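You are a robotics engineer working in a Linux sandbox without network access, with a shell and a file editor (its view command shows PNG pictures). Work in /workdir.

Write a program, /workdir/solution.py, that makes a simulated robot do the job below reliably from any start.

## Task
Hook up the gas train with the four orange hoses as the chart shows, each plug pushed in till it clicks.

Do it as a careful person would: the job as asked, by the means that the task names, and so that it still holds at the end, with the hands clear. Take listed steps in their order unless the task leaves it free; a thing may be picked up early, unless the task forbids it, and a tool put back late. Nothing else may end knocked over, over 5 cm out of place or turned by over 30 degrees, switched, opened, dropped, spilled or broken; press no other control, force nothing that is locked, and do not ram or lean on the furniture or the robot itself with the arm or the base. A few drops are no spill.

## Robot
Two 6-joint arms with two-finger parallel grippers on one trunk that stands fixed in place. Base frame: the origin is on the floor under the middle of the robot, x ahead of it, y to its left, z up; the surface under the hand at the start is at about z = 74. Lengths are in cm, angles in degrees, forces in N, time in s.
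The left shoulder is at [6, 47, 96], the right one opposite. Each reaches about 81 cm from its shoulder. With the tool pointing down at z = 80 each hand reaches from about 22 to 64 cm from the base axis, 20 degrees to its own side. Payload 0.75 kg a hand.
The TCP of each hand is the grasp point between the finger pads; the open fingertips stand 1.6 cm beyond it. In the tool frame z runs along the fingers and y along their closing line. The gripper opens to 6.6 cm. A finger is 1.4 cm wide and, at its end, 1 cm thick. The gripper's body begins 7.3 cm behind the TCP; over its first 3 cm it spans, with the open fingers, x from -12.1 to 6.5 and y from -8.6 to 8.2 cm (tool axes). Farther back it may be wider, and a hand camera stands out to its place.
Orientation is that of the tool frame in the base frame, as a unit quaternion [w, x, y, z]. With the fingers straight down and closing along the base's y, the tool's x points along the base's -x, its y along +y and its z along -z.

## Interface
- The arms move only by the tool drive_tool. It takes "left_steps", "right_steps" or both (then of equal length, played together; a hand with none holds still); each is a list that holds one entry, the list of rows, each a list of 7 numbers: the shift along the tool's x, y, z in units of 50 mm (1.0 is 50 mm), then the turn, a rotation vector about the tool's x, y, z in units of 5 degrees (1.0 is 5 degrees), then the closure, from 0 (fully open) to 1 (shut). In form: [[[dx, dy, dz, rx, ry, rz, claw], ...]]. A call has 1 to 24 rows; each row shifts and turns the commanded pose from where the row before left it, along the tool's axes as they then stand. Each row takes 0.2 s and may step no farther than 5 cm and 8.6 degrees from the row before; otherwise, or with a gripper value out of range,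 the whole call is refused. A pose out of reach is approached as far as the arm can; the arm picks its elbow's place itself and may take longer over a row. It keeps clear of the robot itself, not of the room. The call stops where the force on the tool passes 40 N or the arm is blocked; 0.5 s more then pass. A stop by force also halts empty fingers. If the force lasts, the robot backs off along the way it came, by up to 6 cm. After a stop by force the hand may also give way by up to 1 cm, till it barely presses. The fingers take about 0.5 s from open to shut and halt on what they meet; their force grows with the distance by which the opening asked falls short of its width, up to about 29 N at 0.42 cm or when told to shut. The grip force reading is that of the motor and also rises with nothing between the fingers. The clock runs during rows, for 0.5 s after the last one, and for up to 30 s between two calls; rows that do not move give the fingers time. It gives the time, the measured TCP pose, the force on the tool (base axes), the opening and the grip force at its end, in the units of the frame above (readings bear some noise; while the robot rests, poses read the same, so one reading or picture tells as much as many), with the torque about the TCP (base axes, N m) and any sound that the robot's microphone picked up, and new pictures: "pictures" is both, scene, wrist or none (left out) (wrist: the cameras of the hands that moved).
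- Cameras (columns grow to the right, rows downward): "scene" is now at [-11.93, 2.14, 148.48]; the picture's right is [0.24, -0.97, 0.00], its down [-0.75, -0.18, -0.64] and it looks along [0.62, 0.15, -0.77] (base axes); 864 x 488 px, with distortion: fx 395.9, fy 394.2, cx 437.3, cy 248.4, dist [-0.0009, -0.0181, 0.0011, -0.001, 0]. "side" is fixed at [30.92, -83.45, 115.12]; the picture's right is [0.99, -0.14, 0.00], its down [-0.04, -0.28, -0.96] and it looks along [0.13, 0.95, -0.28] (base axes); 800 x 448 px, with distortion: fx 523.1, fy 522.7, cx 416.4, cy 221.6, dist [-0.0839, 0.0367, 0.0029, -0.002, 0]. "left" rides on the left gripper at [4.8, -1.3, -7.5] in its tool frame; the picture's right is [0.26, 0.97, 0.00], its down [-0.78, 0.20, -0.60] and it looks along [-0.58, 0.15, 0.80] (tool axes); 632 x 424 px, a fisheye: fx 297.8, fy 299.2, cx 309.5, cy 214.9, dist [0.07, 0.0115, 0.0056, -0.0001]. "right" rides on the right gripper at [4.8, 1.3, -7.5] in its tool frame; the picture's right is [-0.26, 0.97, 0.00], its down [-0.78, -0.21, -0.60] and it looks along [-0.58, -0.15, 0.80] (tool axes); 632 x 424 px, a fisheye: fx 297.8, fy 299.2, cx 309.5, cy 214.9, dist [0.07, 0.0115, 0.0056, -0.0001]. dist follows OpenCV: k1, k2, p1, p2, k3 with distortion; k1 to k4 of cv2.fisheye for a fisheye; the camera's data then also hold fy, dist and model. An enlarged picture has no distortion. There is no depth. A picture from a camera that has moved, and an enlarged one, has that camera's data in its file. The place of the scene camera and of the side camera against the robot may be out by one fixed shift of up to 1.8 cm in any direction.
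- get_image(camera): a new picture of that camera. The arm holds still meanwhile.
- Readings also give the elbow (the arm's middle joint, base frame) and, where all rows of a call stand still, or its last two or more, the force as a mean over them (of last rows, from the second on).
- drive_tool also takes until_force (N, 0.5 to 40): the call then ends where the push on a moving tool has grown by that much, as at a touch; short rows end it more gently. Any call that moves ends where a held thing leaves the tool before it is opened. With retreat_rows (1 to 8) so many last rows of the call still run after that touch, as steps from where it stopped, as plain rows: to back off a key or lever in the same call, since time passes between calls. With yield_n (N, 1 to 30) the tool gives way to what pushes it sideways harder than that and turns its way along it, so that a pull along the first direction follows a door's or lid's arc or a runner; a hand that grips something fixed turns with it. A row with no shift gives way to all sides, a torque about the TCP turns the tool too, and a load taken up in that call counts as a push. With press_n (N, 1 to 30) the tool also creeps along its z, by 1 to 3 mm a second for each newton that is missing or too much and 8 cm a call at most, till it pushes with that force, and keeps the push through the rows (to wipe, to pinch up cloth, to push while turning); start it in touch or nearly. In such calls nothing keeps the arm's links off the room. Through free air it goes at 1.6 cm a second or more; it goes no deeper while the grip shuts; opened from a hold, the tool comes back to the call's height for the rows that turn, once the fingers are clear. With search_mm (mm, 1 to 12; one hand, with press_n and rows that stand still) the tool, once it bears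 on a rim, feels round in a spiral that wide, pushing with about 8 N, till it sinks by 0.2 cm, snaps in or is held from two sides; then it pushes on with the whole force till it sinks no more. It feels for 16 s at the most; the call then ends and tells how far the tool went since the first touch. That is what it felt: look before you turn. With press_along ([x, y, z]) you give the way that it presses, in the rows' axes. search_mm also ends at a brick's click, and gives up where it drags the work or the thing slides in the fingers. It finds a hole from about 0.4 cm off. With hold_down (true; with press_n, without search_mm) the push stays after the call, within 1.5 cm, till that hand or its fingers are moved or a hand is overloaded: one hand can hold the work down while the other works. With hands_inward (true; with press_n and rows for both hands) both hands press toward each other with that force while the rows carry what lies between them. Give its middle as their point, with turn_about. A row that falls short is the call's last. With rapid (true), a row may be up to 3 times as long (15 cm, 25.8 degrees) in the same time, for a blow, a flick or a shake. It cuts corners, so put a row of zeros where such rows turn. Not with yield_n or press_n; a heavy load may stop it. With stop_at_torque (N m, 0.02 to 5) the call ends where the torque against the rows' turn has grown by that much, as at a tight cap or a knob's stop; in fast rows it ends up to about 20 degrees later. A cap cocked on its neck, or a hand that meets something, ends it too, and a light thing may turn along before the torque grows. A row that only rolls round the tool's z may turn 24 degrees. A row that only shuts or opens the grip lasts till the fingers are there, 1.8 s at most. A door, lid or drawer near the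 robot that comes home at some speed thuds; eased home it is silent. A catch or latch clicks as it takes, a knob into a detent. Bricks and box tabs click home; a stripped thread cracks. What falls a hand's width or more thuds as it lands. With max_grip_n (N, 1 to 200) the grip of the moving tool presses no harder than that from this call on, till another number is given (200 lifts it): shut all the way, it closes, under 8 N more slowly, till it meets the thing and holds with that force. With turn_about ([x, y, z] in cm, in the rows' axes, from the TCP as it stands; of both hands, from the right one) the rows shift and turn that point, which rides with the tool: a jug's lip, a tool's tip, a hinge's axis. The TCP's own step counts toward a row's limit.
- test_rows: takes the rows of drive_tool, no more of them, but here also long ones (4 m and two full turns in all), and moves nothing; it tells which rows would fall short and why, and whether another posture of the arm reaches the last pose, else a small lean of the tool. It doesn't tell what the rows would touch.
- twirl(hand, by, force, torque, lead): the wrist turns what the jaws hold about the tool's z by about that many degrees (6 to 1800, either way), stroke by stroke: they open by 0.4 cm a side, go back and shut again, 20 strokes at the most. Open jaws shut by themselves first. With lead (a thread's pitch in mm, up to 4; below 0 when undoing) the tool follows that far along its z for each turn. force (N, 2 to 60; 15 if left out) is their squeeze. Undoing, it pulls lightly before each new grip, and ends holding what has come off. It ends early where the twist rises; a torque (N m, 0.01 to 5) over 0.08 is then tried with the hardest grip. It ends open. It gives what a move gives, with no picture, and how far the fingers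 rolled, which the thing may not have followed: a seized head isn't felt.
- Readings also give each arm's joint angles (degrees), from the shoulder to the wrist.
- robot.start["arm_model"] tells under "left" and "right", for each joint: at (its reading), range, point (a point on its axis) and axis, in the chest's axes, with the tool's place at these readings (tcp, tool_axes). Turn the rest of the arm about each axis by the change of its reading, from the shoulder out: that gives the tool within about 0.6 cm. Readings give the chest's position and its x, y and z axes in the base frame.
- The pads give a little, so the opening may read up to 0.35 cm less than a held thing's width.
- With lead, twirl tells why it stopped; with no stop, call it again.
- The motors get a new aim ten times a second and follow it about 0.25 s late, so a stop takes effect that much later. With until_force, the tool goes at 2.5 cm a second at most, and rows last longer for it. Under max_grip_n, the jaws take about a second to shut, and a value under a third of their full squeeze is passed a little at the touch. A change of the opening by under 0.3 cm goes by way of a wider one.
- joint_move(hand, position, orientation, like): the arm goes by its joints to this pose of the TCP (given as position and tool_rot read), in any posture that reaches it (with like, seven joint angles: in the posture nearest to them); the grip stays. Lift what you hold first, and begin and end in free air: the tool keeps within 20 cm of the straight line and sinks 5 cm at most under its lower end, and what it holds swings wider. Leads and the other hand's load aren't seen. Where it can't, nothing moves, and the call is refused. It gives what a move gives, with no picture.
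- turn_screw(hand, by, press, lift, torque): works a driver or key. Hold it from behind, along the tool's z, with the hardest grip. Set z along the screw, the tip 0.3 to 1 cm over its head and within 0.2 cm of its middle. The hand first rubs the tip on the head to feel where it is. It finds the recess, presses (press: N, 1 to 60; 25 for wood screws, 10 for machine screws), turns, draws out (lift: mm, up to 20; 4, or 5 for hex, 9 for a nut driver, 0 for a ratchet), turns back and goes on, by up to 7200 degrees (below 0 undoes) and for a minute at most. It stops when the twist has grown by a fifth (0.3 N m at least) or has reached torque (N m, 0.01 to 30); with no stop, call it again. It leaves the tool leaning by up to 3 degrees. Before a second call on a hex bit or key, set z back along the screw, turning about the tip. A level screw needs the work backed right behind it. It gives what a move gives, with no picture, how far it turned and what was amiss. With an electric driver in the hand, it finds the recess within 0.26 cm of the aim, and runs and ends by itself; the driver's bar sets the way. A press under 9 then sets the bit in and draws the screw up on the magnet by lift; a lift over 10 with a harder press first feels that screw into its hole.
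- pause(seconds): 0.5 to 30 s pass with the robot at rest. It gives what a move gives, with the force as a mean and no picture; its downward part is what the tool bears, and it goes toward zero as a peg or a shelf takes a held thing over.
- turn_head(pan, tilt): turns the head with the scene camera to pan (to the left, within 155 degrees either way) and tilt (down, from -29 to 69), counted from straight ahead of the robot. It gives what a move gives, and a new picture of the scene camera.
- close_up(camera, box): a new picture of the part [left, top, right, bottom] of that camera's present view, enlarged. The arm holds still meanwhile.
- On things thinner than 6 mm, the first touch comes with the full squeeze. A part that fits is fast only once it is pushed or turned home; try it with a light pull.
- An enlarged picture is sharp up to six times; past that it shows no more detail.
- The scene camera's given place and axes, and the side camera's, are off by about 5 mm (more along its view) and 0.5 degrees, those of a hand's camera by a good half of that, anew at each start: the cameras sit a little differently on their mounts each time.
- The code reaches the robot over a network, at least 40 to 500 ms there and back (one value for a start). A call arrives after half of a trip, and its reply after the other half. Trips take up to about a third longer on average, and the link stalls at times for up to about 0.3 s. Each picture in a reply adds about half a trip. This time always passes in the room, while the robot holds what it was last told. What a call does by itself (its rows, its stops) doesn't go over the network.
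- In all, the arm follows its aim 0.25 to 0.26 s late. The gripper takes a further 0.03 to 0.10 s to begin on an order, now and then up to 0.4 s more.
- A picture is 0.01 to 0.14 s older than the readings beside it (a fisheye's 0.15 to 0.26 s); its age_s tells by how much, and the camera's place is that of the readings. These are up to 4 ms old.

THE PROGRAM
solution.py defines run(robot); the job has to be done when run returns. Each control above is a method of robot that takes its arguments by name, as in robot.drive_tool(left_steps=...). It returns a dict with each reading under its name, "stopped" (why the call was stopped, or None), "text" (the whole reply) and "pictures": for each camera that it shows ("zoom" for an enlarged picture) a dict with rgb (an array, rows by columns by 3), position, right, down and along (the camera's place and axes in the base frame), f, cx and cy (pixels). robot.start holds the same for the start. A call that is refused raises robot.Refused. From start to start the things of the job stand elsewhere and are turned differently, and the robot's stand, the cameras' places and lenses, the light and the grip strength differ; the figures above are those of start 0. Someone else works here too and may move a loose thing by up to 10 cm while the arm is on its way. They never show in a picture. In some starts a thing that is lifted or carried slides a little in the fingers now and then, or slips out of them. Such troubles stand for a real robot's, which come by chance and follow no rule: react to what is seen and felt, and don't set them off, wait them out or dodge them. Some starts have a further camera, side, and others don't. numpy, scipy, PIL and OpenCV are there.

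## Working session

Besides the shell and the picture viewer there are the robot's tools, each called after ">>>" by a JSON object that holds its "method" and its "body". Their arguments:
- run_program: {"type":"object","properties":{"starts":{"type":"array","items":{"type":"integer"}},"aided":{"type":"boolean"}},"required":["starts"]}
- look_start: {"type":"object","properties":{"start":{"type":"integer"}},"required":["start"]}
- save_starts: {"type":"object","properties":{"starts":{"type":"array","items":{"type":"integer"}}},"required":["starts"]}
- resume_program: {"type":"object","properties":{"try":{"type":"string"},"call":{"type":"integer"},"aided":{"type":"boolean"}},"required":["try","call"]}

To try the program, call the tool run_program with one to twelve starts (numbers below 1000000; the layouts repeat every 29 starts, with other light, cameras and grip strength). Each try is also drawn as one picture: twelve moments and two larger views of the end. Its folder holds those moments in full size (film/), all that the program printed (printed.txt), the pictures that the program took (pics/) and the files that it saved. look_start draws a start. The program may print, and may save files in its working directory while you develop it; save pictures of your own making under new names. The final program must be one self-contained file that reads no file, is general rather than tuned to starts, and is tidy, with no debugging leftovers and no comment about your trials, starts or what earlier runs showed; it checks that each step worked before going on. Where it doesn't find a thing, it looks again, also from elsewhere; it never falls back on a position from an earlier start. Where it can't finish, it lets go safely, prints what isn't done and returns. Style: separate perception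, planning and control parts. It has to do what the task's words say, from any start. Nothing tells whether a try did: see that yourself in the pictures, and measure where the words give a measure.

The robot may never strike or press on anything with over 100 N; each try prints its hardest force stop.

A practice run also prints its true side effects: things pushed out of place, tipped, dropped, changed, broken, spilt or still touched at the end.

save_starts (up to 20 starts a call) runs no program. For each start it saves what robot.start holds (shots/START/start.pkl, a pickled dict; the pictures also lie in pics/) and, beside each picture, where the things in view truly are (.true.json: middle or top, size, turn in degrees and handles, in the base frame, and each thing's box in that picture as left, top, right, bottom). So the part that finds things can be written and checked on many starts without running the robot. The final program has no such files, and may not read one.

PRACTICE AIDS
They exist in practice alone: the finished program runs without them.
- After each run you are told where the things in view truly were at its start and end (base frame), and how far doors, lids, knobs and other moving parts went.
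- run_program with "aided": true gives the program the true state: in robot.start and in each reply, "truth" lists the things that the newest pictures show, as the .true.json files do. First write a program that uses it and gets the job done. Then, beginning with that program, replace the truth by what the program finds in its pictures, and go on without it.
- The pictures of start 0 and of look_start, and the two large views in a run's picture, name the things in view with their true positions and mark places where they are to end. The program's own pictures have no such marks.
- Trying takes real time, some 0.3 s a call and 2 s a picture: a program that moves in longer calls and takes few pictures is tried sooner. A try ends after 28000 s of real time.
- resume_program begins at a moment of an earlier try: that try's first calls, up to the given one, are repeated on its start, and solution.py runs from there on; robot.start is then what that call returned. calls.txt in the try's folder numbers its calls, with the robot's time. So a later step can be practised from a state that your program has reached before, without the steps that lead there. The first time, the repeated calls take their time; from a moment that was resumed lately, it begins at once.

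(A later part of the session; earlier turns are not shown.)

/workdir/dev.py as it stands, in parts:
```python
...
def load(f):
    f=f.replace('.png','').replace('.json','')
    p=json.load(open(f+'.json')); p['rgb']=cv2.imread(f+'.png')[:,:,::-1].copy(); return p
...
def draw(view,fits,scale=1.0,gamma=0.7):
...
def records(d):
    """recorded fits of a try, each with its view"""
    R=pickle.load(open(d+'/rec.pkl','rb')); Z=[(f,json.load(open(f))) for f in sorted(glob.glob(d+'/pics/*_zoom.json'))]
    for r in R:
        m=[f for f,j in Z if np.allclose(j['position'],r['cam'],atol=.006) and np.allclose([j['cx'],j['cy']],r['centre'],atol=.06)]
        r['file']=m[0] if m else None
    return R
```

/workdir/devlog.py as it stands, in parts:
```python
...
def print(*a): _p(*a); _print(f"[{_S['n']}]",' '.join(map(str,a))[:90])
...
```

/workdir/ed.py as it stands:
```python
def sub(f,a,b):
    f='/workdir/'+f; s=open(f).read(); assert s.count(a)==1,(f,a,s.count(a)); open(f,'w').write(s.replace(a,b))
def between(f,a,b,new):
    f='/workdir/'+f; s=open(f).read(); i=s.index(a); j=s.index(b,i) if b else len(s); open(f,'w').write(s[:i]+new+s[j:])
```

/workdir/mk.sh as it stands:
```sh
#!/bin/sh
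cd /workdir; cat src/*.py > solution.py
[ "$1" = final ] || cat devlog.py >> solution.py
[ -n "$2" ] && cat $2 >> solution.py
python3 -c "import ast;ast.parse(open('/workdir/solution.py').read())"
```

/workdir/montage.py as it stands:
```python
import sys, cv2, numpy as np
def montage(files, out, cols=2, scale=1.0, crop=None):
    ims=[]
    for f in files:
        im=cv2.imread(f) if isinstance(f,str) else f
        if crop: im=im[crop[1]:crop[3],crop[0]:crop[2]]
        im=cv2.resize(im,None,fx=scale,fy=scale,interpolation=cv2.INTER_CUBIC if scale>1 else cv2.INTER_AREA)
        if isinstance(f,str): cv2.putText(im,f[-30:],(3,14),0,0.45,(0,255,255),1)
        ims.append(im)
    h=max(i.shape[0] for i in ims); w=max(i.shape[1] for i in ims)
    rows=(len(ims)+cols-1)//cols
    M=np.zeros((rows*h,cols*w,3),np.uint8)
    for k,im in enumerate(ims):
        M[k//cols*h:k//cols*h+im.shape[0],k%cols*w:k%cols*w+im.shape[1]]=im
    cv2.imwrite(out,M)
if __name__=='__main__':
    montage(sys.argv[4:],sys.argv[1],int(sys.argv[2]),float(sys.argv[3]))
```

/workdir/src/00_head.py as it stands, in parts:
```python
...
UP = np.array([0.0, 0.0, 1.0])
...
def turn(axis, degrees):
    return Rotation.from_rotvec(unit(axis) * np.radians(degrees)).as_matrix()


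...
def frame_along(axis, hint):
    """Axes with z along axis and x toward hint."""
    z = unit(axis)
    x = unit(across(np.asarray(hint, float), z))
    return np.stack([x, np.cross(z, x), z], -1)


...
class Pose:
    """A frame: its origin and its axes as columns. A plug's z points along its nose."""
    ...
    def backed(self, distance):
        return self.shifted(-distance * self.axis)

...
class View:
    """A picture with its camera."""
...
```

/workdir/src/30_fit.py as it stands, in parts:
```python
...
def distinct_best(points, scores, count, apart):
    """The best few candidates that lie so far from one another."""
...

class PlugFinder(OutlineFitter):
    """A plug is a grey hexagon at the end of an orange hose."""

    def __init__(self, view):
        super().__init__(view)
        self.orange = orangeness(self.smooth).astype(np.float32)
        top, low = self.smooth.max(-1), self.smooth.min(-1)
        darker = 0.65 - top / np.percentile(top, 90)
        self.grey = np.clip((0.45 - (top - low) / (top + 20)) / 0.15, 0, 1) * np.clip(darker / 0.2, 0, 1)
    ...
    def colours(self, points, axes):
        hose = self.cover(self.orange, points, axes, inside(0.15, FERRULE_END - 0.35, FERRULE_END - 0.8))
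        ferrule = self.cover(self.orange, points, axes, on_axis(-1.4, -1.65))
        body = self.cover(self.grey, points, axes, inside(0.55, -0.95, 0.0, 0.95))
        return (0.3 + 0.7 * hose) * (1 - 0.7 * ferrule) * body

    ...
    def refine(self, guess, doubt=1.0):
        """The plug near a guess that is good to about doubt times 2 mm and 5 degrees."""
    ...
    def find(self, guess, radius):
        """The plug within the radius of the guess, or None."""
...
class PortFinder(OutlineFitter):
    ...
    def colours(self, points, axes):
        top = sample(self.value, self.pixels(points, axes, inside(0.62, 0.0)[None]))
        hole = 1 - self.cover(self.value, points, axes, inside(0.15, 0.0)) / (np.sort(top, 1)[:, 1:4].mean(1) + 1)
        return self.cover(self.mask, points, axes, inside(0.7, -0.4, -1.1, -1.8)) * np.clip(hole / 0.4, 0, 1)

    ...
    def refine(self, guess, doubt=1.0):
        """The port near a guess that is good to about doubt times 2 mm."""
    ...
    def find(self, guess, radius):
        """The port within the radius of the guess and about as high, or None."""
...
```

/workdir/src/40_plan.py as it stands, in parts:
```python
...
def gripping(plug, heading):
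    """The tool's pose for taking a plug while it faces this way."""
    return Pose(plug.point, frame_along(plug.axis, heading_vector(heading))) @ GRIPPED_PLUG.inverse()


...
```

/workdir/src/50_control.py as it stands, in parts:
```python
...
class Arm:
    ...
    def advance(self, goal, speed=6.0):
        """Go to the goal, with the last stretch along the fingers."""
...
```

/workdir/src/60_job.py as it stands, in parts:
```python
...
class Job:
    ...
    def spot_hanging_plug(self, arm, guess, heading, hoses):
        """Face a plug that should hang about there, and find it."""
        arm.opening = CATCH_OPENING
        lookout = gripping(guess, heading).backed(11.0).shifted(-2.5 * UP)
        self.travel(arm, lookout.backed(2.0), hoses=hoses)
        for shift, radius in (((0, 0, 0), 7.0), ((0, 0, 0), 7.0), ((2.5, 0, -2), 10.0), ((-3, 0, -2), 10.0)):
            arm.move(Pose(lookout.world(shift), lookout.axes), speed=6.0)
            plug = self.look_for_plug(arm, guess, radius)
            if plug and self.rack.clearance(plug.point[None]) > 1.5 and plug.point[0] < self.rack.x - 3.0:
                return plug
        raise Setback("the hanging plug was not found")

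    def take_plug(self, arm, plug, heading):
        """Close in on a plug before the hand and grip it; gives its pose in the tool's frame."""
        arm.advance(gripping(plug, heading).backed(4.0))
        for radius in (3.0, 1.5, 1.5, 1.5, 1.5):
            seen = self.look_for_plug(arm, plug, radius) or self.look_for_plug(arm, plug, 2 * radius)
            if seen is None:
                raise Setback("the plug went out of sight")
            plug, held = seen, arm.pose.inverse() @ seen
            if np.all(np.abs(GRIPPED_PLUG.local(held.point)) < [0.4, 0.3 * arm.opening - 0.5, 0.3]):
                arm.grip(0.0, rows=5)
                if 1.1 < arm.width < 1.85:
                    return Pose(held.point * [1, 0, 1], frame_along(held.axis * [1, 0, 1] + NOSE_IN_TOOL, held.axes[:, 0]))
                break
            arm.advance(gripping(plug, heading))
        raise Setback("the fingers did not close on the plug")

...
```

```bash
cd /workdir; python3 - <<'E'
from ed import *
f='src/30_fit.py'
between(f,"        fits = [self.refine(Pose(points[k], axes[k] @ turn(UP, roll)), 2.0)","class PortFinder",'''        best = self.best_of([Pose(points[k], axes[k]) for k in distinct_best(points, scores, 3, 1.0)], (0, 20, -20), 2.5)
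        best = max(best, self.best_of([best] * 3, (0, 20, -20), 2.0), key=lambda fit: fit.score)
        return best if best.score > 0.3 and np.linalg.norm(best.point - guess.point) < 1.3 * radius else None

    def best_of(self, guesses, rolls, doubt):
        fits = [self.refine(Pose(guess.point, guess.axes @ turn(UP, roll)), doubt) for guess, roll in zip(guesses, rolls)]
        for fit in fits:
            fit.score *= self.colours(fit.point[None], fit.axes[None])[0] ** 0.3
        return max(fits, key=lambda fit: fit.score)


''')
E
rm -f v/a.png; python3 - <<'E'
from dev import *
ims=[]
for d,ns in (('runs/024_start1',(28,219,221,291,343,518)),('runs/024_start6',(134,)),('runs/024_start7',(281,))):
    for r in records(d):
        if r['cls']=='PlugFinder' and r['n'] in ns:
            v=View(load(r['file'])); F=PlugFinder(v); t=time.time()
            fs=[F.find(Pose(*r['guess']),*r['args']) for k in range(3)]
            T=min(r['truth'],key=lambda t:np.linalg.norm(np.array(t['centre'])-fs[0].point))
            print(r['n'],[(f.point,round(float(f.score),2)) for f in fs],T['centre'],'%.1f'%((time.time()-t)/3))
            if r['n'] in(291,134,219): ims.append(draw(v,[(plug_outline,fs[0])]))
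montage(ims,'v/a.png',3,0.8)
E
```

```text
28 [(array([38.74,  1.65, 84.25]), 0.57), (array([38.74,  1.65, 84.25]), 0.57), (array([38.81,  1.64, 84.23]), 0.58)] [39.3, 4.1, 84.5] 2.6
219 [(array([41.95,  1.95, 85.66]), 0.45), (array([41.94,  1.94, 85.64]), 0.46), (array([41.92,  1.94, 85.66]), 0.45)] [39.3, 4.5, 86.1] 2.0
221 [(array([39.64,  2.22, 86.26]), 0.52), (array([39.61,  2.22, 86.27]), 0.52), (array([39.63,  2.22, 86.27]), 0.52)] [40.0, 4.0, 86.2] 1.9
291 [(array([41.5 ,  2.39, 79.79]), 0.47), (array([41.58,  2.38, 79.76]), 0.52), (array([41.58,  2.38, 79.76]), 0.52)] [42.8, 3.9, 79.6] 2.4
343 [(array([38.29,  2.23, 86.07]), 0.58), (array([38.41,  2.28, 86.08]), 0.6), (array([38.31,  2.24, 86.07]), 0.58)] [39.5, 3.9, 86.0] 2.5
518 [(array([ 41.58, -10.38,  79.65]), 0.43), (array([ 41.31, -10.45,  79.77]), 0.43), (array([ 41.62, -10.37,  79.62]), 0.43)] [40.9, -9.3, 79.9] 2.8
134 [(array([36.8 ,  4.84, 82.91]), 0.44), (array([36.82,  4.84, 82.91]), 0.44), (array([39.4,  5.5, 82. ]), 0.46)] [39.6, 2.4, 82.4] 4.0
281 [(array([50.14, -5.85, 81.46]), 0.6), (array([50.14, -5.85, 81.46]), 0.6), (array([50.15, -5.84, 81.46]), 0.6)] [49.0, -4.4, 81.5] 2.8
```

View /workdir/v/a.png

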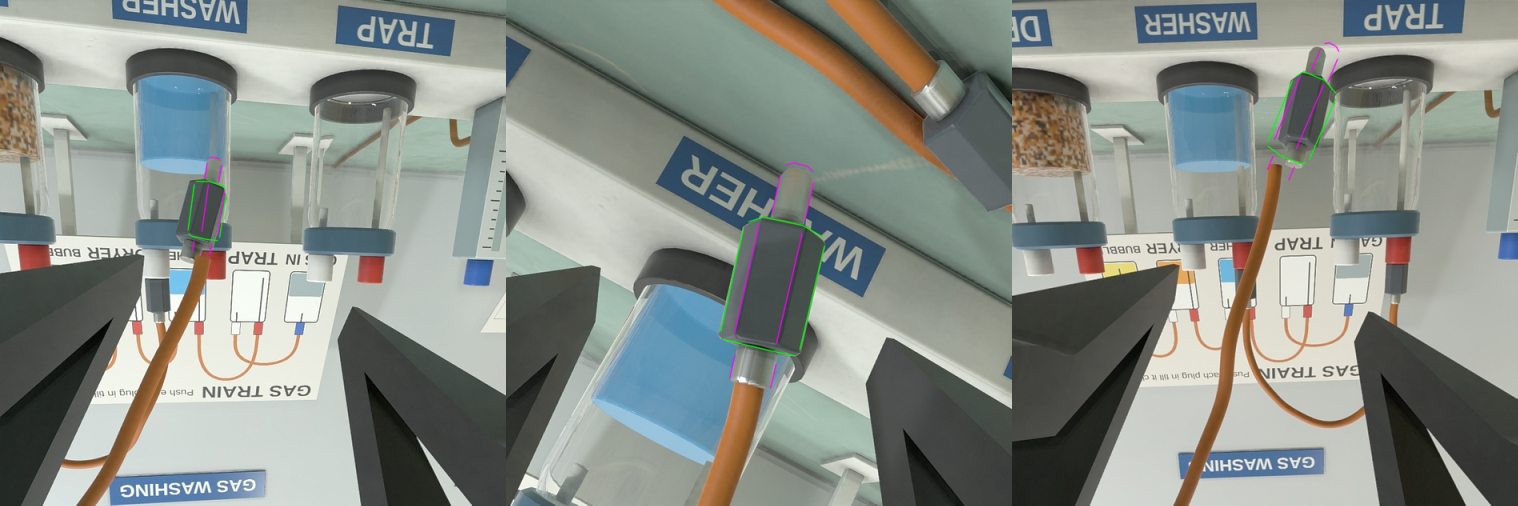

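```bash
cd /workdir; python3 - <<'E'
from ed import *
f='src/60_job.py'
sub(f,"        arm.advance(gripping(plug, heading).backed(4.0))\n        for radius in (3.0,","        arm.advance(gripping(plug, heading).backed(4.5))\n        for radius in (3.5,")
sub(f,"""plug.point[0] < self.rack.x - 3.0:
                return plug""","""plug.point[0] < self.rack.x - 3.0:
                return Pose(plug.point, frame_along(plug.axis + guess.axis, plug.axes[:, 0]))""")
E
./mk.sh dev
cat > show.sh <<'E'
#!/bin/sh
for d in "$@"; do echo "--- $d"; grep "PLAN\|Setback\|Not done\|ARCH\|swing\|unplug\|bring_\|stopped\|pop\|thud\|Trace" $d/log.txt | cut -c1-140; grep line_up $d/log.txt | sed 's/.*line_up ((\(.*\)), .*/\1/' | sort | uniq -c | tr '\n' ';'; echo; done
E
chmod +x show.sh
```

```text
(no output)
```

>>> {"method": "run_program", "body": {"starts": [2,6,0,3,4,5,8,9], "aided": true}}

```text
start 2: the program ran to its end; ended at 681 s after 324 calls; force stops 0; side effects: none; picture: runs/025_start2/film.png
truly, at the start (base frame, cm): orange hose middle [35.3, -11.6, 74.7]; hose plug middle [37.3, 3.8, 74.8], turned 175.0 degrees; hose plug middle [32.8, -26.9, 74.8], turned 170.0 degrees; orange hose middle [30.0, -3.1, 74.9]; hose plug middle [31.3, 12.3, 74.8], turned 177.0 degrees; hose plug middle [27.3, -18.3, 74.8], turned 162.0 degrees; orange hose middle [34.6, -21.3, 74.4]; hose plug middle [28.8, -6.9, 74.7], turned -157.0 degrees; hose plug middle [40.2, -35.8, 74.7], turned -159.0 degrees; orange hose middle [28.1, -14.2, 74.4]; hose plug middle [25.8, 1.1, 74.7], turned -171.0 degrees; hose plug middle [30.5, -29.5, 74.7], turned -171.0 degrees; ampoule case middle [33.5, 37.0, 74.9], turned -10.0 degrees
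truly, at the end (base frame, cm): orange hose middle [30.4, 3.6, 75.5]; hose plug middle [31.9, 18.9, 74.7], turned -7.0 degrees; hose plug middle [29.3, -11.8, 74.9], turned -4.0 degrees; orange hose middle [47.1, 9.8, 98.7]; hose plug middle [47.5, 16.0, 90.8], turned 56.0 degrees; hose plug middle [47.5, 3.0, 90.8], turned -8.0 degrees; orange hose middle [34.7, -20.4, 74.4]; hose plug middle [29.9, -5.6, 74.7], turned -163.0 degrees; hose plug middle [39.8, -35.0, 74.7], turned -160.0 degrees; orange hose middle [28.1, -14.2, 74.4]; hose plug middle [25.8, 1.1, 74.7], turned -171.0 degrees; hose plug middle [30.5, -29.5, 74.7], turned -171.0 degrees; ampoule case middle [33.5, 37.0, 74.9], turned -10.0 degrees; brown mailer right inner wall middle [34.8, 46.3, 74.1], turned to 0.0 degrees (shut 90.0, open 0.0); brown mailer right wall top middle [34.8, 49.5, 74.1], turned to 0.0 degrees (shut 90.0, open 0.0); brown mailer right front ear middle [26.6, 53.6, 74.1], turned to -0.0 degrees (shut 90.0, open 0.0)
truly, parts that move: brown mailer right inner wall turns from 90 (shut) to 0 (open) degrees: 0 at the start, 0 to 0 on the way, 0 at the end; brown mailer right wall top turns from 90 (shut) to 0 (open) degrees: 0 at the start, 0 to 0 on the way, 0 at the end; brown mailer right front ear turns from 90 (shut) to 0 (open) degrees: -0 at the start, -0 to -0 on the way, -0 at the end; brown mailer right outer wall turns from 90 (shut) to 0 (open) degrees: -0 at the start, -0 to -0 on the way, -0 at the end
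[140] Setback: the fingers did not close on the plug
[178] Setback: the hanging plug was not found
[217] Setback: the hanging plug was not found
[254] Setback: the hanging plug was not found
[291] Setback: the hanging plug was not found
[309] Setback: the hose is no longer where it lay
[321] Setback: the hose is no longer where it lay
[324] Not done: the red port of the trap is not joined to the red port of the washer.
[324] Not done: the white port of the washer is not joined to the red port of the dryer.
[324] Not done: the white port of the dryer is not joined to the red port of the bubbler.

start 6: the program ran to its end; ended at 935 s after 444 calls; force stops 0; side effects: none; picture: runs/025_start6/film.png
truly, at the start (base frame, cm): orange hose middle [41.7, 7.8, 74.4]; hose plug middle [39.7, 23.2, 74.7], turned -173.0 degrees; hose plug middle [43.7, -7.6, 74.7], turned -173.0 degrees; orange hose middle [40.2, -6.9, 74.4]; hose plug middle [38.6, 8.6, 74.7], turned -174.0 degrees; hose plug middle [41.9, -22.3, 74.7], turned -174.0 degrees; orange hose middle [35.5, -10.4, 74.4]; hose plug middle [34.9, 5.1, 74.7], turned -178.0 degrees; hose plug middle [36.0, -25.9, 74.7], turned -178.0 degrees; orange hose middle [28.1, -14.7, 74.4]; hose plug middle [27.7, 0.8, 74.7], turned -178.0 degrees; hose plug middle [28.5, -30.2, 74.7], turned -178.0 degrees; ampoule case middle [38.5, 42.0, 74.9], turned -10.0 degrees
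truly, at the end (base frame, cm): orange hose middle [52.2, -7.3, 98.9]; hose plug middle [52.5, -4.0, 90.8], turned 33.0 degrees; hose plug middle [52.6, -12.0, 90.8], turned 106.0 degrees; orange hose middle [52.3, 6.3, 98.8]; hose plug middle [52.5, 12.0, 90.8], turned 54.0 degrees; hose plug middle [52.5, 0.0, 90.8], turned -21.0 degrees; orange hose middle [51.8, 14.4, 98.7]; hose plug middle [52.5, 21.0, 90.9], turned -6.0 degrees; hose plug middle [52.4, 8.0, 90.9], turned -89.0 degrees; orange hose middle [52.3, -20.3, 99.0]; hose plug middle [52.5, -15.9, 90.8], turned 63.0 degrees; hose plug middle [52.5, -25.1, 90.8], turned -10.0 degrees; ampoule case middle [38.5, 42.0, 74.9], turned -10.0 degrees; brown mailer right inner wall middle [39.8, 51.3, 74.1], turned to 0.0 degrees (shut 90.0, open 0.0); brown mailer right front ear middle [31.6, 58.6, 74.1], turned to -0.0 degrees (shut 90.0, open 0.0); brown mailer right wall top middle [39.8, 54.5, 74.1], turned to 0.0 degrees (shut 90.0, open 0.0)
truly, parts that move: brown mailer right inner wall turns from 90 (shut) to 0 (open) degrees: 0 at the start, 0 to 0 on the way, 0 at the end; brown mailer right front ear turns from 90 (shut) to 0 (open) degrees: -0 at the start, -0 to -0 on the way, -0 at the end; brown mailer right wall top turns from 90 (shut) to 0 (open) degrees: 0 at the start, 0 to 0 on the way, 0 at the end; brown mailer right outer wall turns from 90 (shut) to 0 (open) degrees: -0 at the start, -0 to -0 on the way, -0 at the end
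[236] Setback: the hose is no longer where it lay

start 0: the program ran to its end; ended at 724 s after 379 calls; force stops 1, the hardest at 59 N; side effects: none; picture: runs/025_start0/film.png
truly, at the start (base frame, cm): orange hose middle [45.3, 0.4, 74.4]; hose plug middle [45.4, 15.9, 74.7], turned 180.0 degrees; hose plug middle [45.3, -15.1, 74.7], turned 180.0 degrees; orange hose middle [42.2, -7.0, 74.4]; hose plug middle [39.5, 8.3, 74.7], turned -170.0 degrees; hose plug middle [44.9, -22.3, 74.7], turned -170.0 degrees; orange hose middle [29.7, 0.0, 74.4]; hose plug middle [26.2, 15.1, 74.7], turned -170.0 degrees; hose plug middle [34.7, -14.5, 74.7], turned -157.0 degrees; orange hose middle [32.3, -9.3, 74.8]; hose plug middle [38.8, 4.8, 75.3], turned 158.0 degrees; hose plug middle [26.6, -23.7, 74.9], turned 159.0 degrees; ampoule case middle [38.5, 42.0, 74.9], turned -10.0 degrees
truly, at the end (base frame, cm): orange hose middle [52.4, -7.1, 99.0]; hose plug middle [52.4, -4.0, 90.8], turned -52.0 degrees; hose plug middle [52.5, -12.0, 90.8], turned 122.0 degrees; orange hose middle [52.0, -20.2, 99.0]; hose plug middle [52.5, -16.0, 90.8], turned 58.0 degrees; hose plug middle [52.5, -25.0, 90.8], turned -10.0 degrees; orange hose middle [52.2, 5.3, 98.8]; hose plug middle [52.5, 12.0, 90.8], turned 121.0 degrees; hose plug middle [52.5, -0.1, 90.8], turned -48.0 degrees; orange hose middle [52.2, 13.9, 98.6]; hose plug middle [52.5, 21.0, 90.8], turned -100.0 degrees; hose plug middle [52.4, 8.0, 90.8], turned 10.0 degrees; ampoule case middle [38.5, 42.0, 74.9], turned -10.0 degrees; brown mailer right inner wall middle [39.8, 51.3, 74.1], turned to 0.0 degrees (shut 90.0, open 0.0); brown mailer right front ear middle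 [31.6, 58.6, 74.1], turned to -0.0 degrees (shut 90.0, open 0.0); brown mailer right wall top middle [39.8, 54.5, 74.1], turned to 0.0 degrees (shut 90.0, open 0.0)
truly, parts that move: brown mailer right inner wall turns from 90 (shut) to 0 (open) degrees: 0 at the start, 0 to 0 on the way, 0 at the end; brown mailer right front ear turns from 90 (shut) to 0 (open) degrees: -0 at the start, -0 to -0 on the way, -0 at the end; brown mailer right wall top turns from 90 (shut) to 0 (open) degrees: 0 at the start, 0 to 0 on the way, 0 at the end; brown mailer right outer wall turns from 90 (shut) to 0 (open) degrees: -0 at the start, -0 to -0 on the way, -0 at the end
[173] Setback: stopped in row 5 (left hand): the force on the tool passed its limit at 59 N (the

start 3: the program ran to its end; ended at 967 s after 463 calls; force stops 1, the hardest at 52 N; side effects: none; picture: runs/025_start3/film.png
truly, at the start (base frame, cm): orange hose middle [44.3, 11.5, 74.4]; hose plug middle [45.2, 27.0, 74.7], turned 177.0 degrees; hose plug middle [43.4, -4.0, 74.7], turned 177.0 degrees; orange hose middle [39.1, 3.2, 74.4]; hose plug middle [39.0, 18.7, 74.7], turned -179.0 degrees; hose plug middle [39.4, -12.3, 74.7], turned -179.0 degrees; orange hose middle [34.0, 5.2, 74.4]; hose plug middle [33.3, 20.7, 74.7], turned -178.0 degrees; hose plug middle [34.6, -10.3, 74.7], turned -178.0 degrees; orange hose middle [28.5, 5.8, 74.4]; hose plug middle [29.2, 21.3, 74.7], turned 177.0 degrees; hose plug middle [27.9, -9.6, 74.7], turned 177.0 degrees; ampoule case middle [38.5, 47.0, 74.9], turned -10.0 degrees
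truly, at the end (base frame, cm): orange hose middle [36.3, 1.7, 74.5]; hose plug middle [36.0, 17.2, 74.8], turned 2.0 degrees; hose plug middle [36.3, -13.8, 74.9], turned 0.0 degrees; orange hose middle [52.6, 10.3, 98.7]; hose plug middle [52.5, 17.0, 90.8], turned -116.0 degrees; hose plug middle [52.4, 5.0, 90.8], turned 54.0 degrees; orange hose middle [52.2, -3.6, 99.1]; hose plug middle [52.6, 1.1, 90.9], turned 32.0 degrees; hose plug middle [52.5, -7.0, 90.9], turned -76.0 degrees; orange hose middle [37.3, 5.8, 75.6]; hose plug middle [37.1, 21.1, 74.8], turned 14.0 degrees; hose plug middle [37.7, -9.7, 74.8], turned -4.0 degrees; ampoule case middle [38.5, 47.0, 74.9], turned -10.0 degrees; brown mailer right inner wall middle [39.8, 56.3, 74.1], turned to 0.0 degrees (shut 90.0, open 0.0); brown mailer right wall top middle [39.8, 59.5, 74.1], turned to 0.0 degrees (shut 90.0, open 0.0); brown mailer right front ear middle [31.6, 63.6, 74.1], turned to -0.0 degrees (shut 90.0, open 0.0)
truly, parts that move: brown mailer right inner wall turns from 90 (shut) to 0 (open) degrees: 0 at the start, 0 to 0 on the way, 0 at the end; brown mailer right wall top turns from 90 (shut) to 0 (open) degrees: 0 at the start, 0 to 0 on the way, 0 at the end; brown mailer right front ear turns from 90 (shut) to 0 (open) degrees: -0 at the start, -0 to -0 on the way, -0 at the end; brown mailer right outer wall turns from 90 (shut) to 0 (open) degrees: -0 at the start, -0 to -0 on the way, -0 at the end
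[241] Setback: the plug went out of sight
[244] Setback: stopped in row 23 (right hand): the force on the tool passed its limit at 52 N (t
[289] Setback: the plug went out of sight
[338] Setback: the fingers did not close on the plug
[377] Setback: the hanging plug was not found
[415] Setback: the hanging plug was not found
[454] Setback: the hanging plug was not found
[463] Not done: the blue port of the gas in is not joined to the white port of the trap.
[463] Not done: the white port of the dryer is not joined to the red port of the bubbler.

start 4: the program ran to its end; ended at 1043 s after 540 calls; force stops 1, the hardest at 61 N; side effects: none; picture: runs/025_start4/film.png
truly, at the start (base frame, cm): orange hose middle [44.4, 10.8, 74.4]; hose plug middle [44.8, 26.3, 74.7], turned 178.0 degrees; hose plug middle [44.0, -4.7, 74.7], turned 178.0 degrees; orange hose middle [40.2, -1.4, 74.4]; hose plug middle [40.9, 14.1, 74.7], turned 178.0 degrees; hose plug middle [39.4, -16.9, 74.7], turned 177.0 degrees; orange hose middle [39.3, 6.9, 74.7]; hose plug middle [38.2, 22.4, 74.7], turned -179.0 degrees; hose plug middle [41.9, -8.3, 74.8], turned -166.0 degrees; orange hose middle [32.2, -2.8, 74.4]; hose plug middle [32.3, 12.7, 74.7], turned 180.0 degrees; hose plug middle [32.4, -18.3, 74.7], turned -179.0 degrees
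truly, at the end (base frame, cm): orange hose middle [51.9, 19.2, 98.7]; hose plug middle [52.5, 26.0, 91.0], turned -23.0 degrees; hose plug middle [52.5, 13.0, 90.8], turned -85.0 degrees; orange hose middle [53.1, 10.2, 98.8]; hose plug middle [52.6, 17.0, 91.1], turned -96.0 degrees; hose plug middle [52.5, 5.0, 90.9], turned 54.0 degrees; orange hose middle [52.2, -14.7, 98.9]; hose plug middle [52.4, -11.0, 90.9], turned 2.0 degrees; hose plug middle [52.6, -20.1, 90.8], turned 113.0 degrees; orange hose middle [52.4, -4.0, 98.9]; hose plug middle [52.5, 1.0, 90.8], turned -125.0 degrees; hose plug middle [52.5, -7.1, 90.8], turned 22.0 degrees; ampoule case middle [38.5, 47.0, 74.9], turned -10.0 degrees; brown mailer right inner wall middle [39.8, 56.3, 74.1], turned to 0.0 degrees (shut 90.0, open 0.0); pressure plate middle [50.0, -56.0, 75.1], turned -90.0 degrees; brown mailer right wall top middle [39.8, 59.5, 74.1], turned to 0.0 degrees (shut 90.0, open 0.0)
truly, parts that move: brown mailer right inner wall turns from 90 (shut) to 0 (open) degrees: 0 at the start, 0 to 0 on the way, 0 at the end; brown mailer right wall top turns from 90 (shut) to 0 (open) degrees: 0 at the start, 0 to 0 on the way, 0 at the end; brown mailer right front ear turns from 90 (shut) to 0 (open) degrees: -0 at the start, -0 to -0 on the way, -0 at the end
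[197] Setback: the plug could not be lined up with the white port of the dryer
[505] Setback: stopped in row 12 (left hand): the force on the tool passed its limit at 61 N (th

start 5: the program ran to its end; ended at 710 s after 355 calls; force stops 0; side effects: none; picture: runs/025_start5/film.png
truly, at the start (base frame, cm): orange hose middle [38.9, -1.9, 74.4]; hose plug middle [38.0, 13.5, 74.7], turned -177.0 degrees; hose plug middle [39.7, -17.4, 74.7], turned -177.0 degrees; orange hose middle [35.5, -12.4, 74.4]; hose plug middle [35.1, 3.1, 74.7], turned -178.0 degrees; hose plug middle [36.1, -27.9, 74.7], turned -178.0 degrees; orange hose middle [26.8, -0.1, 74.4]; hose plug middle [23.7, 15.1, 74.7], turned -171.0 degrees; hose plug middle [31.4, -14.9, 74.7], turned -160.0 degrees; orange hose middle [29.6, -20.3, 74.4]; hose plug middle [24.9, -5.5, 74.7], turned -163.0 degrees; hose plug middle [34.7, -34.9, 74.7], turned -161.0 degrees; ampoule case middle [33.5, 37.0, 74.9], turned -10.0 degrees
truly, at the end (base frame, cm): orange hose middle [46.6, -7.3, 91.8]; hose plug middle [44.6, 0.5, 80.2], turned -113.0 degrees; hose plug middle [47.5, -16.9, 90.9], turned 123.0 degrees; orange hose middle [47.4, 9.7, 98.7]; hose plug middle [47.6, 16.0, 90.8], turned 57.0 degrees; hose plug middle [47.5, 3.0, 90.9], turned -9.0 degrees; orange hose middle [27.5, -0.3, 74.4]; hose plug middle [23.7, 14.7, 74.7], turned -166.0 degrees; hose plug middle [31.0, -15.4, 74.7], turned -168.0 degrees; orange hose middle [47.6, 0.7, 98.8]; hose plug middle [47.5, 7.0, 90.8], turned -111.0 degrees; hose plug middle [47.5, -5.0, 90.8], turned -3.0 degrees; ampoule case middle [33.5, 37.0, 74.9], turned -10.0 degrees; brown mailer right inner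 wall middle [34.8, 46.3, 74.1], turned to 0.0 degrees (shut 90.0, open 0.0); brown mailer right wall top middle [34.8, 49.5, 74.1], turned to 0.0 degrees (shut 90.0, open 0.0); brown mailer right front ear middle [26.6, 53.6, 74.1], turned to -0.0 degrees (shut 90.0, open 0.0)
truly, parts that move: brown mailer right inner wall turns from 90 (shut) to 0 (open) degrees: 0 at the start, 0 to 0 on the way, 0 at the end; brown mailer right wall top turns from 90 (shut) to 0 (open) degrees: 0 at the start, 0 to 0 on the way, 0 at the end; brown mailer right front ear turns from 90 (shut) to 0 (open) degrees: -0 at the start, -0 to -0 on the way, -0 at the end; brown mailer right outer wall turns from 90 (shut) to 0 (open) degrees: -0 at the start, -0 to -0 on the way, -0 at the end
[17] Setback: the fingers did not close on one hose
[36] Setback: the fingers did not close on one hose
[253] Setback: the fingers did not close on the plug
[328] Setback: the plug in the red port of the dryer was not found
[336] Setback: the plug in the red port of the dryer was not found
[344] Setback: the plug in the red port of the dryer was not found
[352] Setback: the plug in the red port of the dryer was not found
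[355] Not done: the white port of the washer is not joined to the red port of the dryer.
[355] Not done: the white port of the dryer is not joined to the red port of the bubbler.

start 8: the program ran to its end; ended at 769 s after 402 calls; force stops 0; side effects: none; picture: runs/025_start8/film.png
truly, at the start (base frame, cm): orange hose middle [43.6, 6.8, 74.7]; hose plug middle [44.9, 22.2, 74.8], turned 177.0 degrees; hose plug middle [41.9, -8.6, 74.8], turned 174.0 degrees; orange hose middle [43.2, -6.3, 74.4]; hose plug middle [41.1, 9.1, 74.7], turned -172.0 degrees; hose plug middle [45.0, -21.7, 74.7], turned -175.0 degrees; orange hose middle [39.6, 0.9, 74.4]; hose plug middle [39.5, 16.4, 74.7], turned 175.0 degrees; hose plug middle [41.8, -14.3, 74.7], turned -168.0 degrees; orange hose middle [31.2, -6.7, 74.4]; hose plug middle [29.8, 8.7, 74.7], turned -174.0 degrees; hose plug middle [32.6, -22.1, 74.7], turned -175.0 degrees; ampoule case middle [38.5, 42.0, 74.9], turned -10.0 degrees
truly, at the end (base frame, cm): orange hose middle [52.2, -7.1, 98.9]; hose plug middle [52.5, -4.0, 90.8], turned 8.0 degrees; hose plug middle [52.6, -12.0, 90.8], turned 121.0 degrees; orange hose middle [52.2, -20.2, 99.1]; hose plug middle [52.5, -16.0, 90.8], turned 71.0 degrees; hose plug middle [52.5, -25.0, 90.9], turned -8.0 degrees; orange hose middle [51.9, 14.1, 98.7]; hose plug middle [52.5, 21.0, 90.9], turned 9.0 degrees; hose plug middle [52.5, 8.0, 90.8], turned -70.0 degrees; orange hose middle [52.4, 6.3, 98.8]; hose plug middle [52.5, 12.0, 90.8], turned 74.0 degrees; hose plug middle [52.5, 0.0, 90.8], turned -21.0 degrees; ampoule case middle [38.5, 42.0, 74.9], turned -10.0 degrees; brown mailer right inner wall middle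 [39.8, 51.3, 74.1], turned to 0.0 degrees (shut 90.0, open 0.0); brown mailer right front ear middle [31.6, 58.6, 74.1], turned to -0.0 degrees (shut 90.0, open 0.0); brown mailer right wall top middle [39.8, 54.5, 74.1], turned to 0.0 degrees (shut 90.0, open 0.0)
truly, parts that move: brown mailer right inner wall turns from 90 (shut) to 0 (open) degrees: 0 at the start, 0 to 0 on the way, 0 at the end; brown mailer right front ear turns from 90 (shut) to 0 (open) degrees: -0 at the start, -0 to -0 on the way, -0 at the end; brown mailer right wall top turns from 90 (shut) to 0 (open) degrees: 0 at the start, 0 to 0 on the way, 0 at the end; brown mailer right outer wall turns from 90 (shut) to 0 (open) degrees: -0 at the start, -0 to -0 on the way, -0 at the end

start 9: the program ran to its end; ended at 1152 s after 490 calls; force stops 0; side effects: none; picture: runs/025_start9/film.png
truly, at the start (base frame, cm): orange hose middle [37.3, 16.7, 74.4]; hose plug middle [37.7, 32.2, 74.7], turned 179.0 degrees; hose plug middle [37.0, 1.2, 74.7], turned 179.0 degrees; orange hose middle [34.3, 8.6, 74.4]; hose plug middle [35.2, 24.1, 74.7], turned 177.0 degrees; hose plug middle [33.5, -6.9, 74.7], turned 177.0 degrees; orange hose middle [31.5, 2.0, 74.4]; hose plug middle [30.8, 17.5, 74.7], turned -177.0 degrees; hose plug middle [32.3, -13.4, 74.7], turned -177.0 degrees; orange hose middle [26.5, 0.9, 74.4]; hose plug middle [27.1, 16.4, 74.7], turned 178.0 degrees; hose plug middle [26.0, -14.6, 74.7], turned 178.0 degrees
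truly, at the end (base frame, cm): orange hose middle [31.9, -2.6, 75.4]; hose plug middle [32.7, 12.8, 74.7], turned -2.0 degrees; hose plug middle [32.4, -17.8, 74.9], turned -8.0 degrees; orange hose middle [47.2, 2.2, 99.1]; hose plug middle [47.5, 6.0, 90.8], turned 63.0 degrees; hose plug middle [47.5, -2.1, 90.9], turned 18.0 degrees; orange hose middle [47.2, -9.6, 98.9]; hose plug middle [47.4, -6.0, 90.9], turned -52.0 degrees; hose plug middle [47.5, -15.0, 90.8], turned 123.0 degrees; orange hose middle [26.2, 0.9, 74.4]; hose plug middle [25.6, 16.4, 74.7], turned -175.0 degrees; hose plug middle [26.0, -14.6, 74.7], turned 178.0 degrees; pressure plate middle [45.0, -51.0, 75.1], turned -90.0 degrees; new cartridge middle [55.0, -45.0, 77.0], turned -90.0 degrees; filter base middle [56.0, -62.0, 81.7], turned -90.0 degrees
truly, parts that move: brown mailer right inner wall turns from 90 (shut) to 0 (open) degrees: 0 at the start, 0 to 0 on the way, 0 at the end; brown mailer right wall top turns from 90 (shut) to 0 (open) degrees: 0 at the start, 0 to 0 on the way, 0 at the end; brown mailer right outer wall turns from 90 (shut) to 0 (open) degrees: -0 at the start, -0 to -0 on the way, -0 at the end; brown mailer right front ear turns from 90 (shut) to 0 (open) degrees: -0 at the start, -0 to -0 on the way, -0 at the end
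[249] Setback: the fingers did not close on the plug
[287] Setback: the hanging plug was not found
[328] Setback: the plug went out of sight
[369] Setback: the plug went out of sight
[407] Setback: the hanging plug was not found
[442] Setback: the hand met something
[480] Setback: the plug went out of sight
[490] Not done: the blue port of the gas in is not joined to the white port of the trap.
[490] Not done: the red port of the trap is not joined to the red port of the washer.
```

```bash
cd /workdir; ls; ls runs | tail -20; wc -l src/*.py; cat show.sh; cat devlog.py
```

```text
base.py
camlib.py
dev.py
devlog.py
ed.py
mk.sh
montage.py
old
pics
runs
shots
show.sh
solution.py
src
start0
t_bench.py
t_cal.py
t_fit.py
t_joint.py
t_joint2.py
t_plan.py
t_plug.py
t_port.py
v
019_start6
020_start6
021_start6
022_start0
023_start1
023_start2
023_start6
023_start7
024_start1
024_start2
024_start6
024_start7
025_start0
025_start2
025_start3
025_start4
025_start5
025_start6
025_start8
025_start9
  204 src/00_head.py
   58 src/10_rack.py
  190 src/20_bench.py
  322 src/30_fit.py
  351 src/40_plan.py
  178 src/50_control.py
  331 src/60_job.py
 1634 total
#!/bin/sh
for d in "$@"; do echo "--- $d"; grep "PLAN\|Setback\|Not done\|ARCH\|swing\|unplug\|bring_\|stopped\|pop\|thud\|Trace" $d/log.txt | cut -c1-140; grep line_up $d/log.txt | sed 's/.*line_up ((\(.*\)), .*/\1/' | sort | uniq -c | tr '\n' ';'; echo; done


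# ---- dev logging ----
import pickle as _pk, time as _tm
np.set_printoptions(precision=2,suppress=True,linewidth=220)
_S={'n':0,'pic':0,'t':0,'truth':[],'rec':[],'last':None}
_LOG=open('log.txt','w'); _print=print
def _p(*a): _print(f"[{_S['n']:3d} {_S['t']:5.0f}s]",*a,file=_LOG,flush=True)
def print(*a): _p(*a); _print(f"[{_S['n']}]",' '.join(map(str,a))[:90])
class _Spy:
    def __init__(s,robot): s._r=robot; s.start=robot.start; s.Refused=robot.Refused
    def __getattr__(s,name):
        f=getattr(s._r,name)
        def g(**k):
            r=f(**k); _S['n']+=1; _S['t']=r.get('time',_S['t'])
            T=r.get('truth')
            if T and r.get('pictures'): _S['truth']=[t for t in (T['things'] if isinstance(T,dict) else T) if t['name']=='hose plug']
            if name in('drive_tool','joint_move','pause'):
                _S['last']=r
                x=[l for l in r['text'].split('\n') if not l.startswith(('left_','right_','time','chest','head','stops so far')) and 'joints allow' not in l]
                hs=[h for h in HANDS if h+'_steps' in k or k.get('hand')==h]
                _p('   ',' | '.join(f"{h[0]} {np.array(r[h+'_position'])} F{np.round(r[h+'_wrist_force']).astype(int)} w{r[h+'_width']} q{np.round(r[h+'_joint angles']).astype(int)[[0,1,3,4,5,6]]}" for h in hs),x or '')
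            return r
        return g
def _near(p):
    if not _S['truth']: return ''
    t=min(_S['truth'],key=lambda t:np.linalg.norm(np.array(t['centre'])-p)); return f"true {t['centre']} yaw {t['yaw']} tilt {t['tilt']}"
def _wrapfit(cls,name):
    f=getattr(cls,name); depth=_S.setdefault('d',[0])
    def g(self,guess,*a,**k):
        depth[0]+=1; t=_tm.process_time(); r=f(self,guess,*a,**k); depth[0]-=1
        if depth[0]==0:
            _p(cls.__name__,name,'None' if r is None else f"{r.point} {r.axis} s{r.score:.2f} d{r.point-guess.point}",_near(guess.point if r is None else r.point) if cls is PlugFinder else '')
            L=_S['last']
            _S['rec'].append(dict(cls=cls.__name__,fn=name,n=_S['n'],cam=self.view.pose.point,centre=self.view.centre,guess=(guess.point,guess.axes),args=a,colour=getattr(self,'colour',None),res=r and (r.point,r.axes,float(r.score)),truth=_S['truth'],
                 tools={h:(L[h+'_position'],L[h+'_tool_rot'],L[h+'_width']) for h in HANDS}))
            _pk.dump(_S['rec'],open('rec.pkl','wb'))
        return r
    setattr(cls,name,g)
for _c in (PlugFinder,PortFinder):
    for _n in ('find','refine','locate'): _wrapfit(_c,_n)
_pi=PortFinder.__init__
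def _pinit(self,view,colour): _pi(self,view,colour); self.colour=colour
PortFinder.__init__=_pinit
def _wrap(cls,name,show=None):
    f=cls.__dict__[name]; st=isinstance(f,staticmethod); f=f.__func__ if st else f
    def g(*a,**k):
        if show is None: _p('==',name,[x for x in a if isinstance(x,(int,float,str))])
        r=f(*a,**k)
        if show: _p(name,show(r,*a))
        return r
    setattr(cls,name,staticmethod(g) if st else g)
for _n in list(Job.__dict__):
    if _n in ('survey','pinch_hose','touch_bench','take_plug','spot_hanging_plug','hand_over','plug_in','recover','finish_link','begin_link','swing_forward','push_home','unplug','bring_within_reach'): _wrap(Job,_n)
_wrap(BenchMap,'shift_from',lambda r,*a:(r[0],[p.point[:2] for p in r[1]]))
_wrap(BenchMap,'snap_to_hose',lambda r,*a:r)
_wrap(BenchMap,'find_hoses',lambda r,*a:[([p.point[:2].round(1).tolist() for p in h.plugs],round(h.covered,2)) for h in r])
def _sight(r,job,arm,port,held,mouth,*a):
    held,mouth=held.pose,mouth.pose; P=arm.pose@held; n=P.along(NOSE_END)-mouth.point; ah=unit(across(arm.pose.axis,mouth.axis)); B=np.array([ah,np.cross(mouth.axis,ah),mouth.axis])
    return f"nose(ahead,left,up) {B@n} tilt {np.degrees(B@P.axis)[:2].round(0)} held {GRIPPED_PLUG.local(held.point)} {np.degrees(GRIPPED_PLUG.axes.T@held.axis)[:2].round(0)}"
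_wrap(Job,'sight',_sight)
_wrap(Job,'line_up',lambda r,*a:(a[-1],r))
_fa=find_arch
def find_arch(*a):
    r=_fa(*a); _p('ARCH',r); return r
_pl=plan_link
def plan_link(*a):
    t=_tm.process_time(); p=_pl(*a)
    if p: _p('PLAN',p.link,p.hand,'heading',p.heading,'arch',p.arch,'pinch',p.pinch.spot,'long',p.pinch.long_end,'hd',round(p.pinch.heading),'tip',p.pinch.tip,'lean',p.pinch.lean,'open',round(p.pinch.opening,1),'cpu',round(_tm.process_time()-t,1))
    return p
_run=run
def run(robot): _run(_Spy(robot))
```

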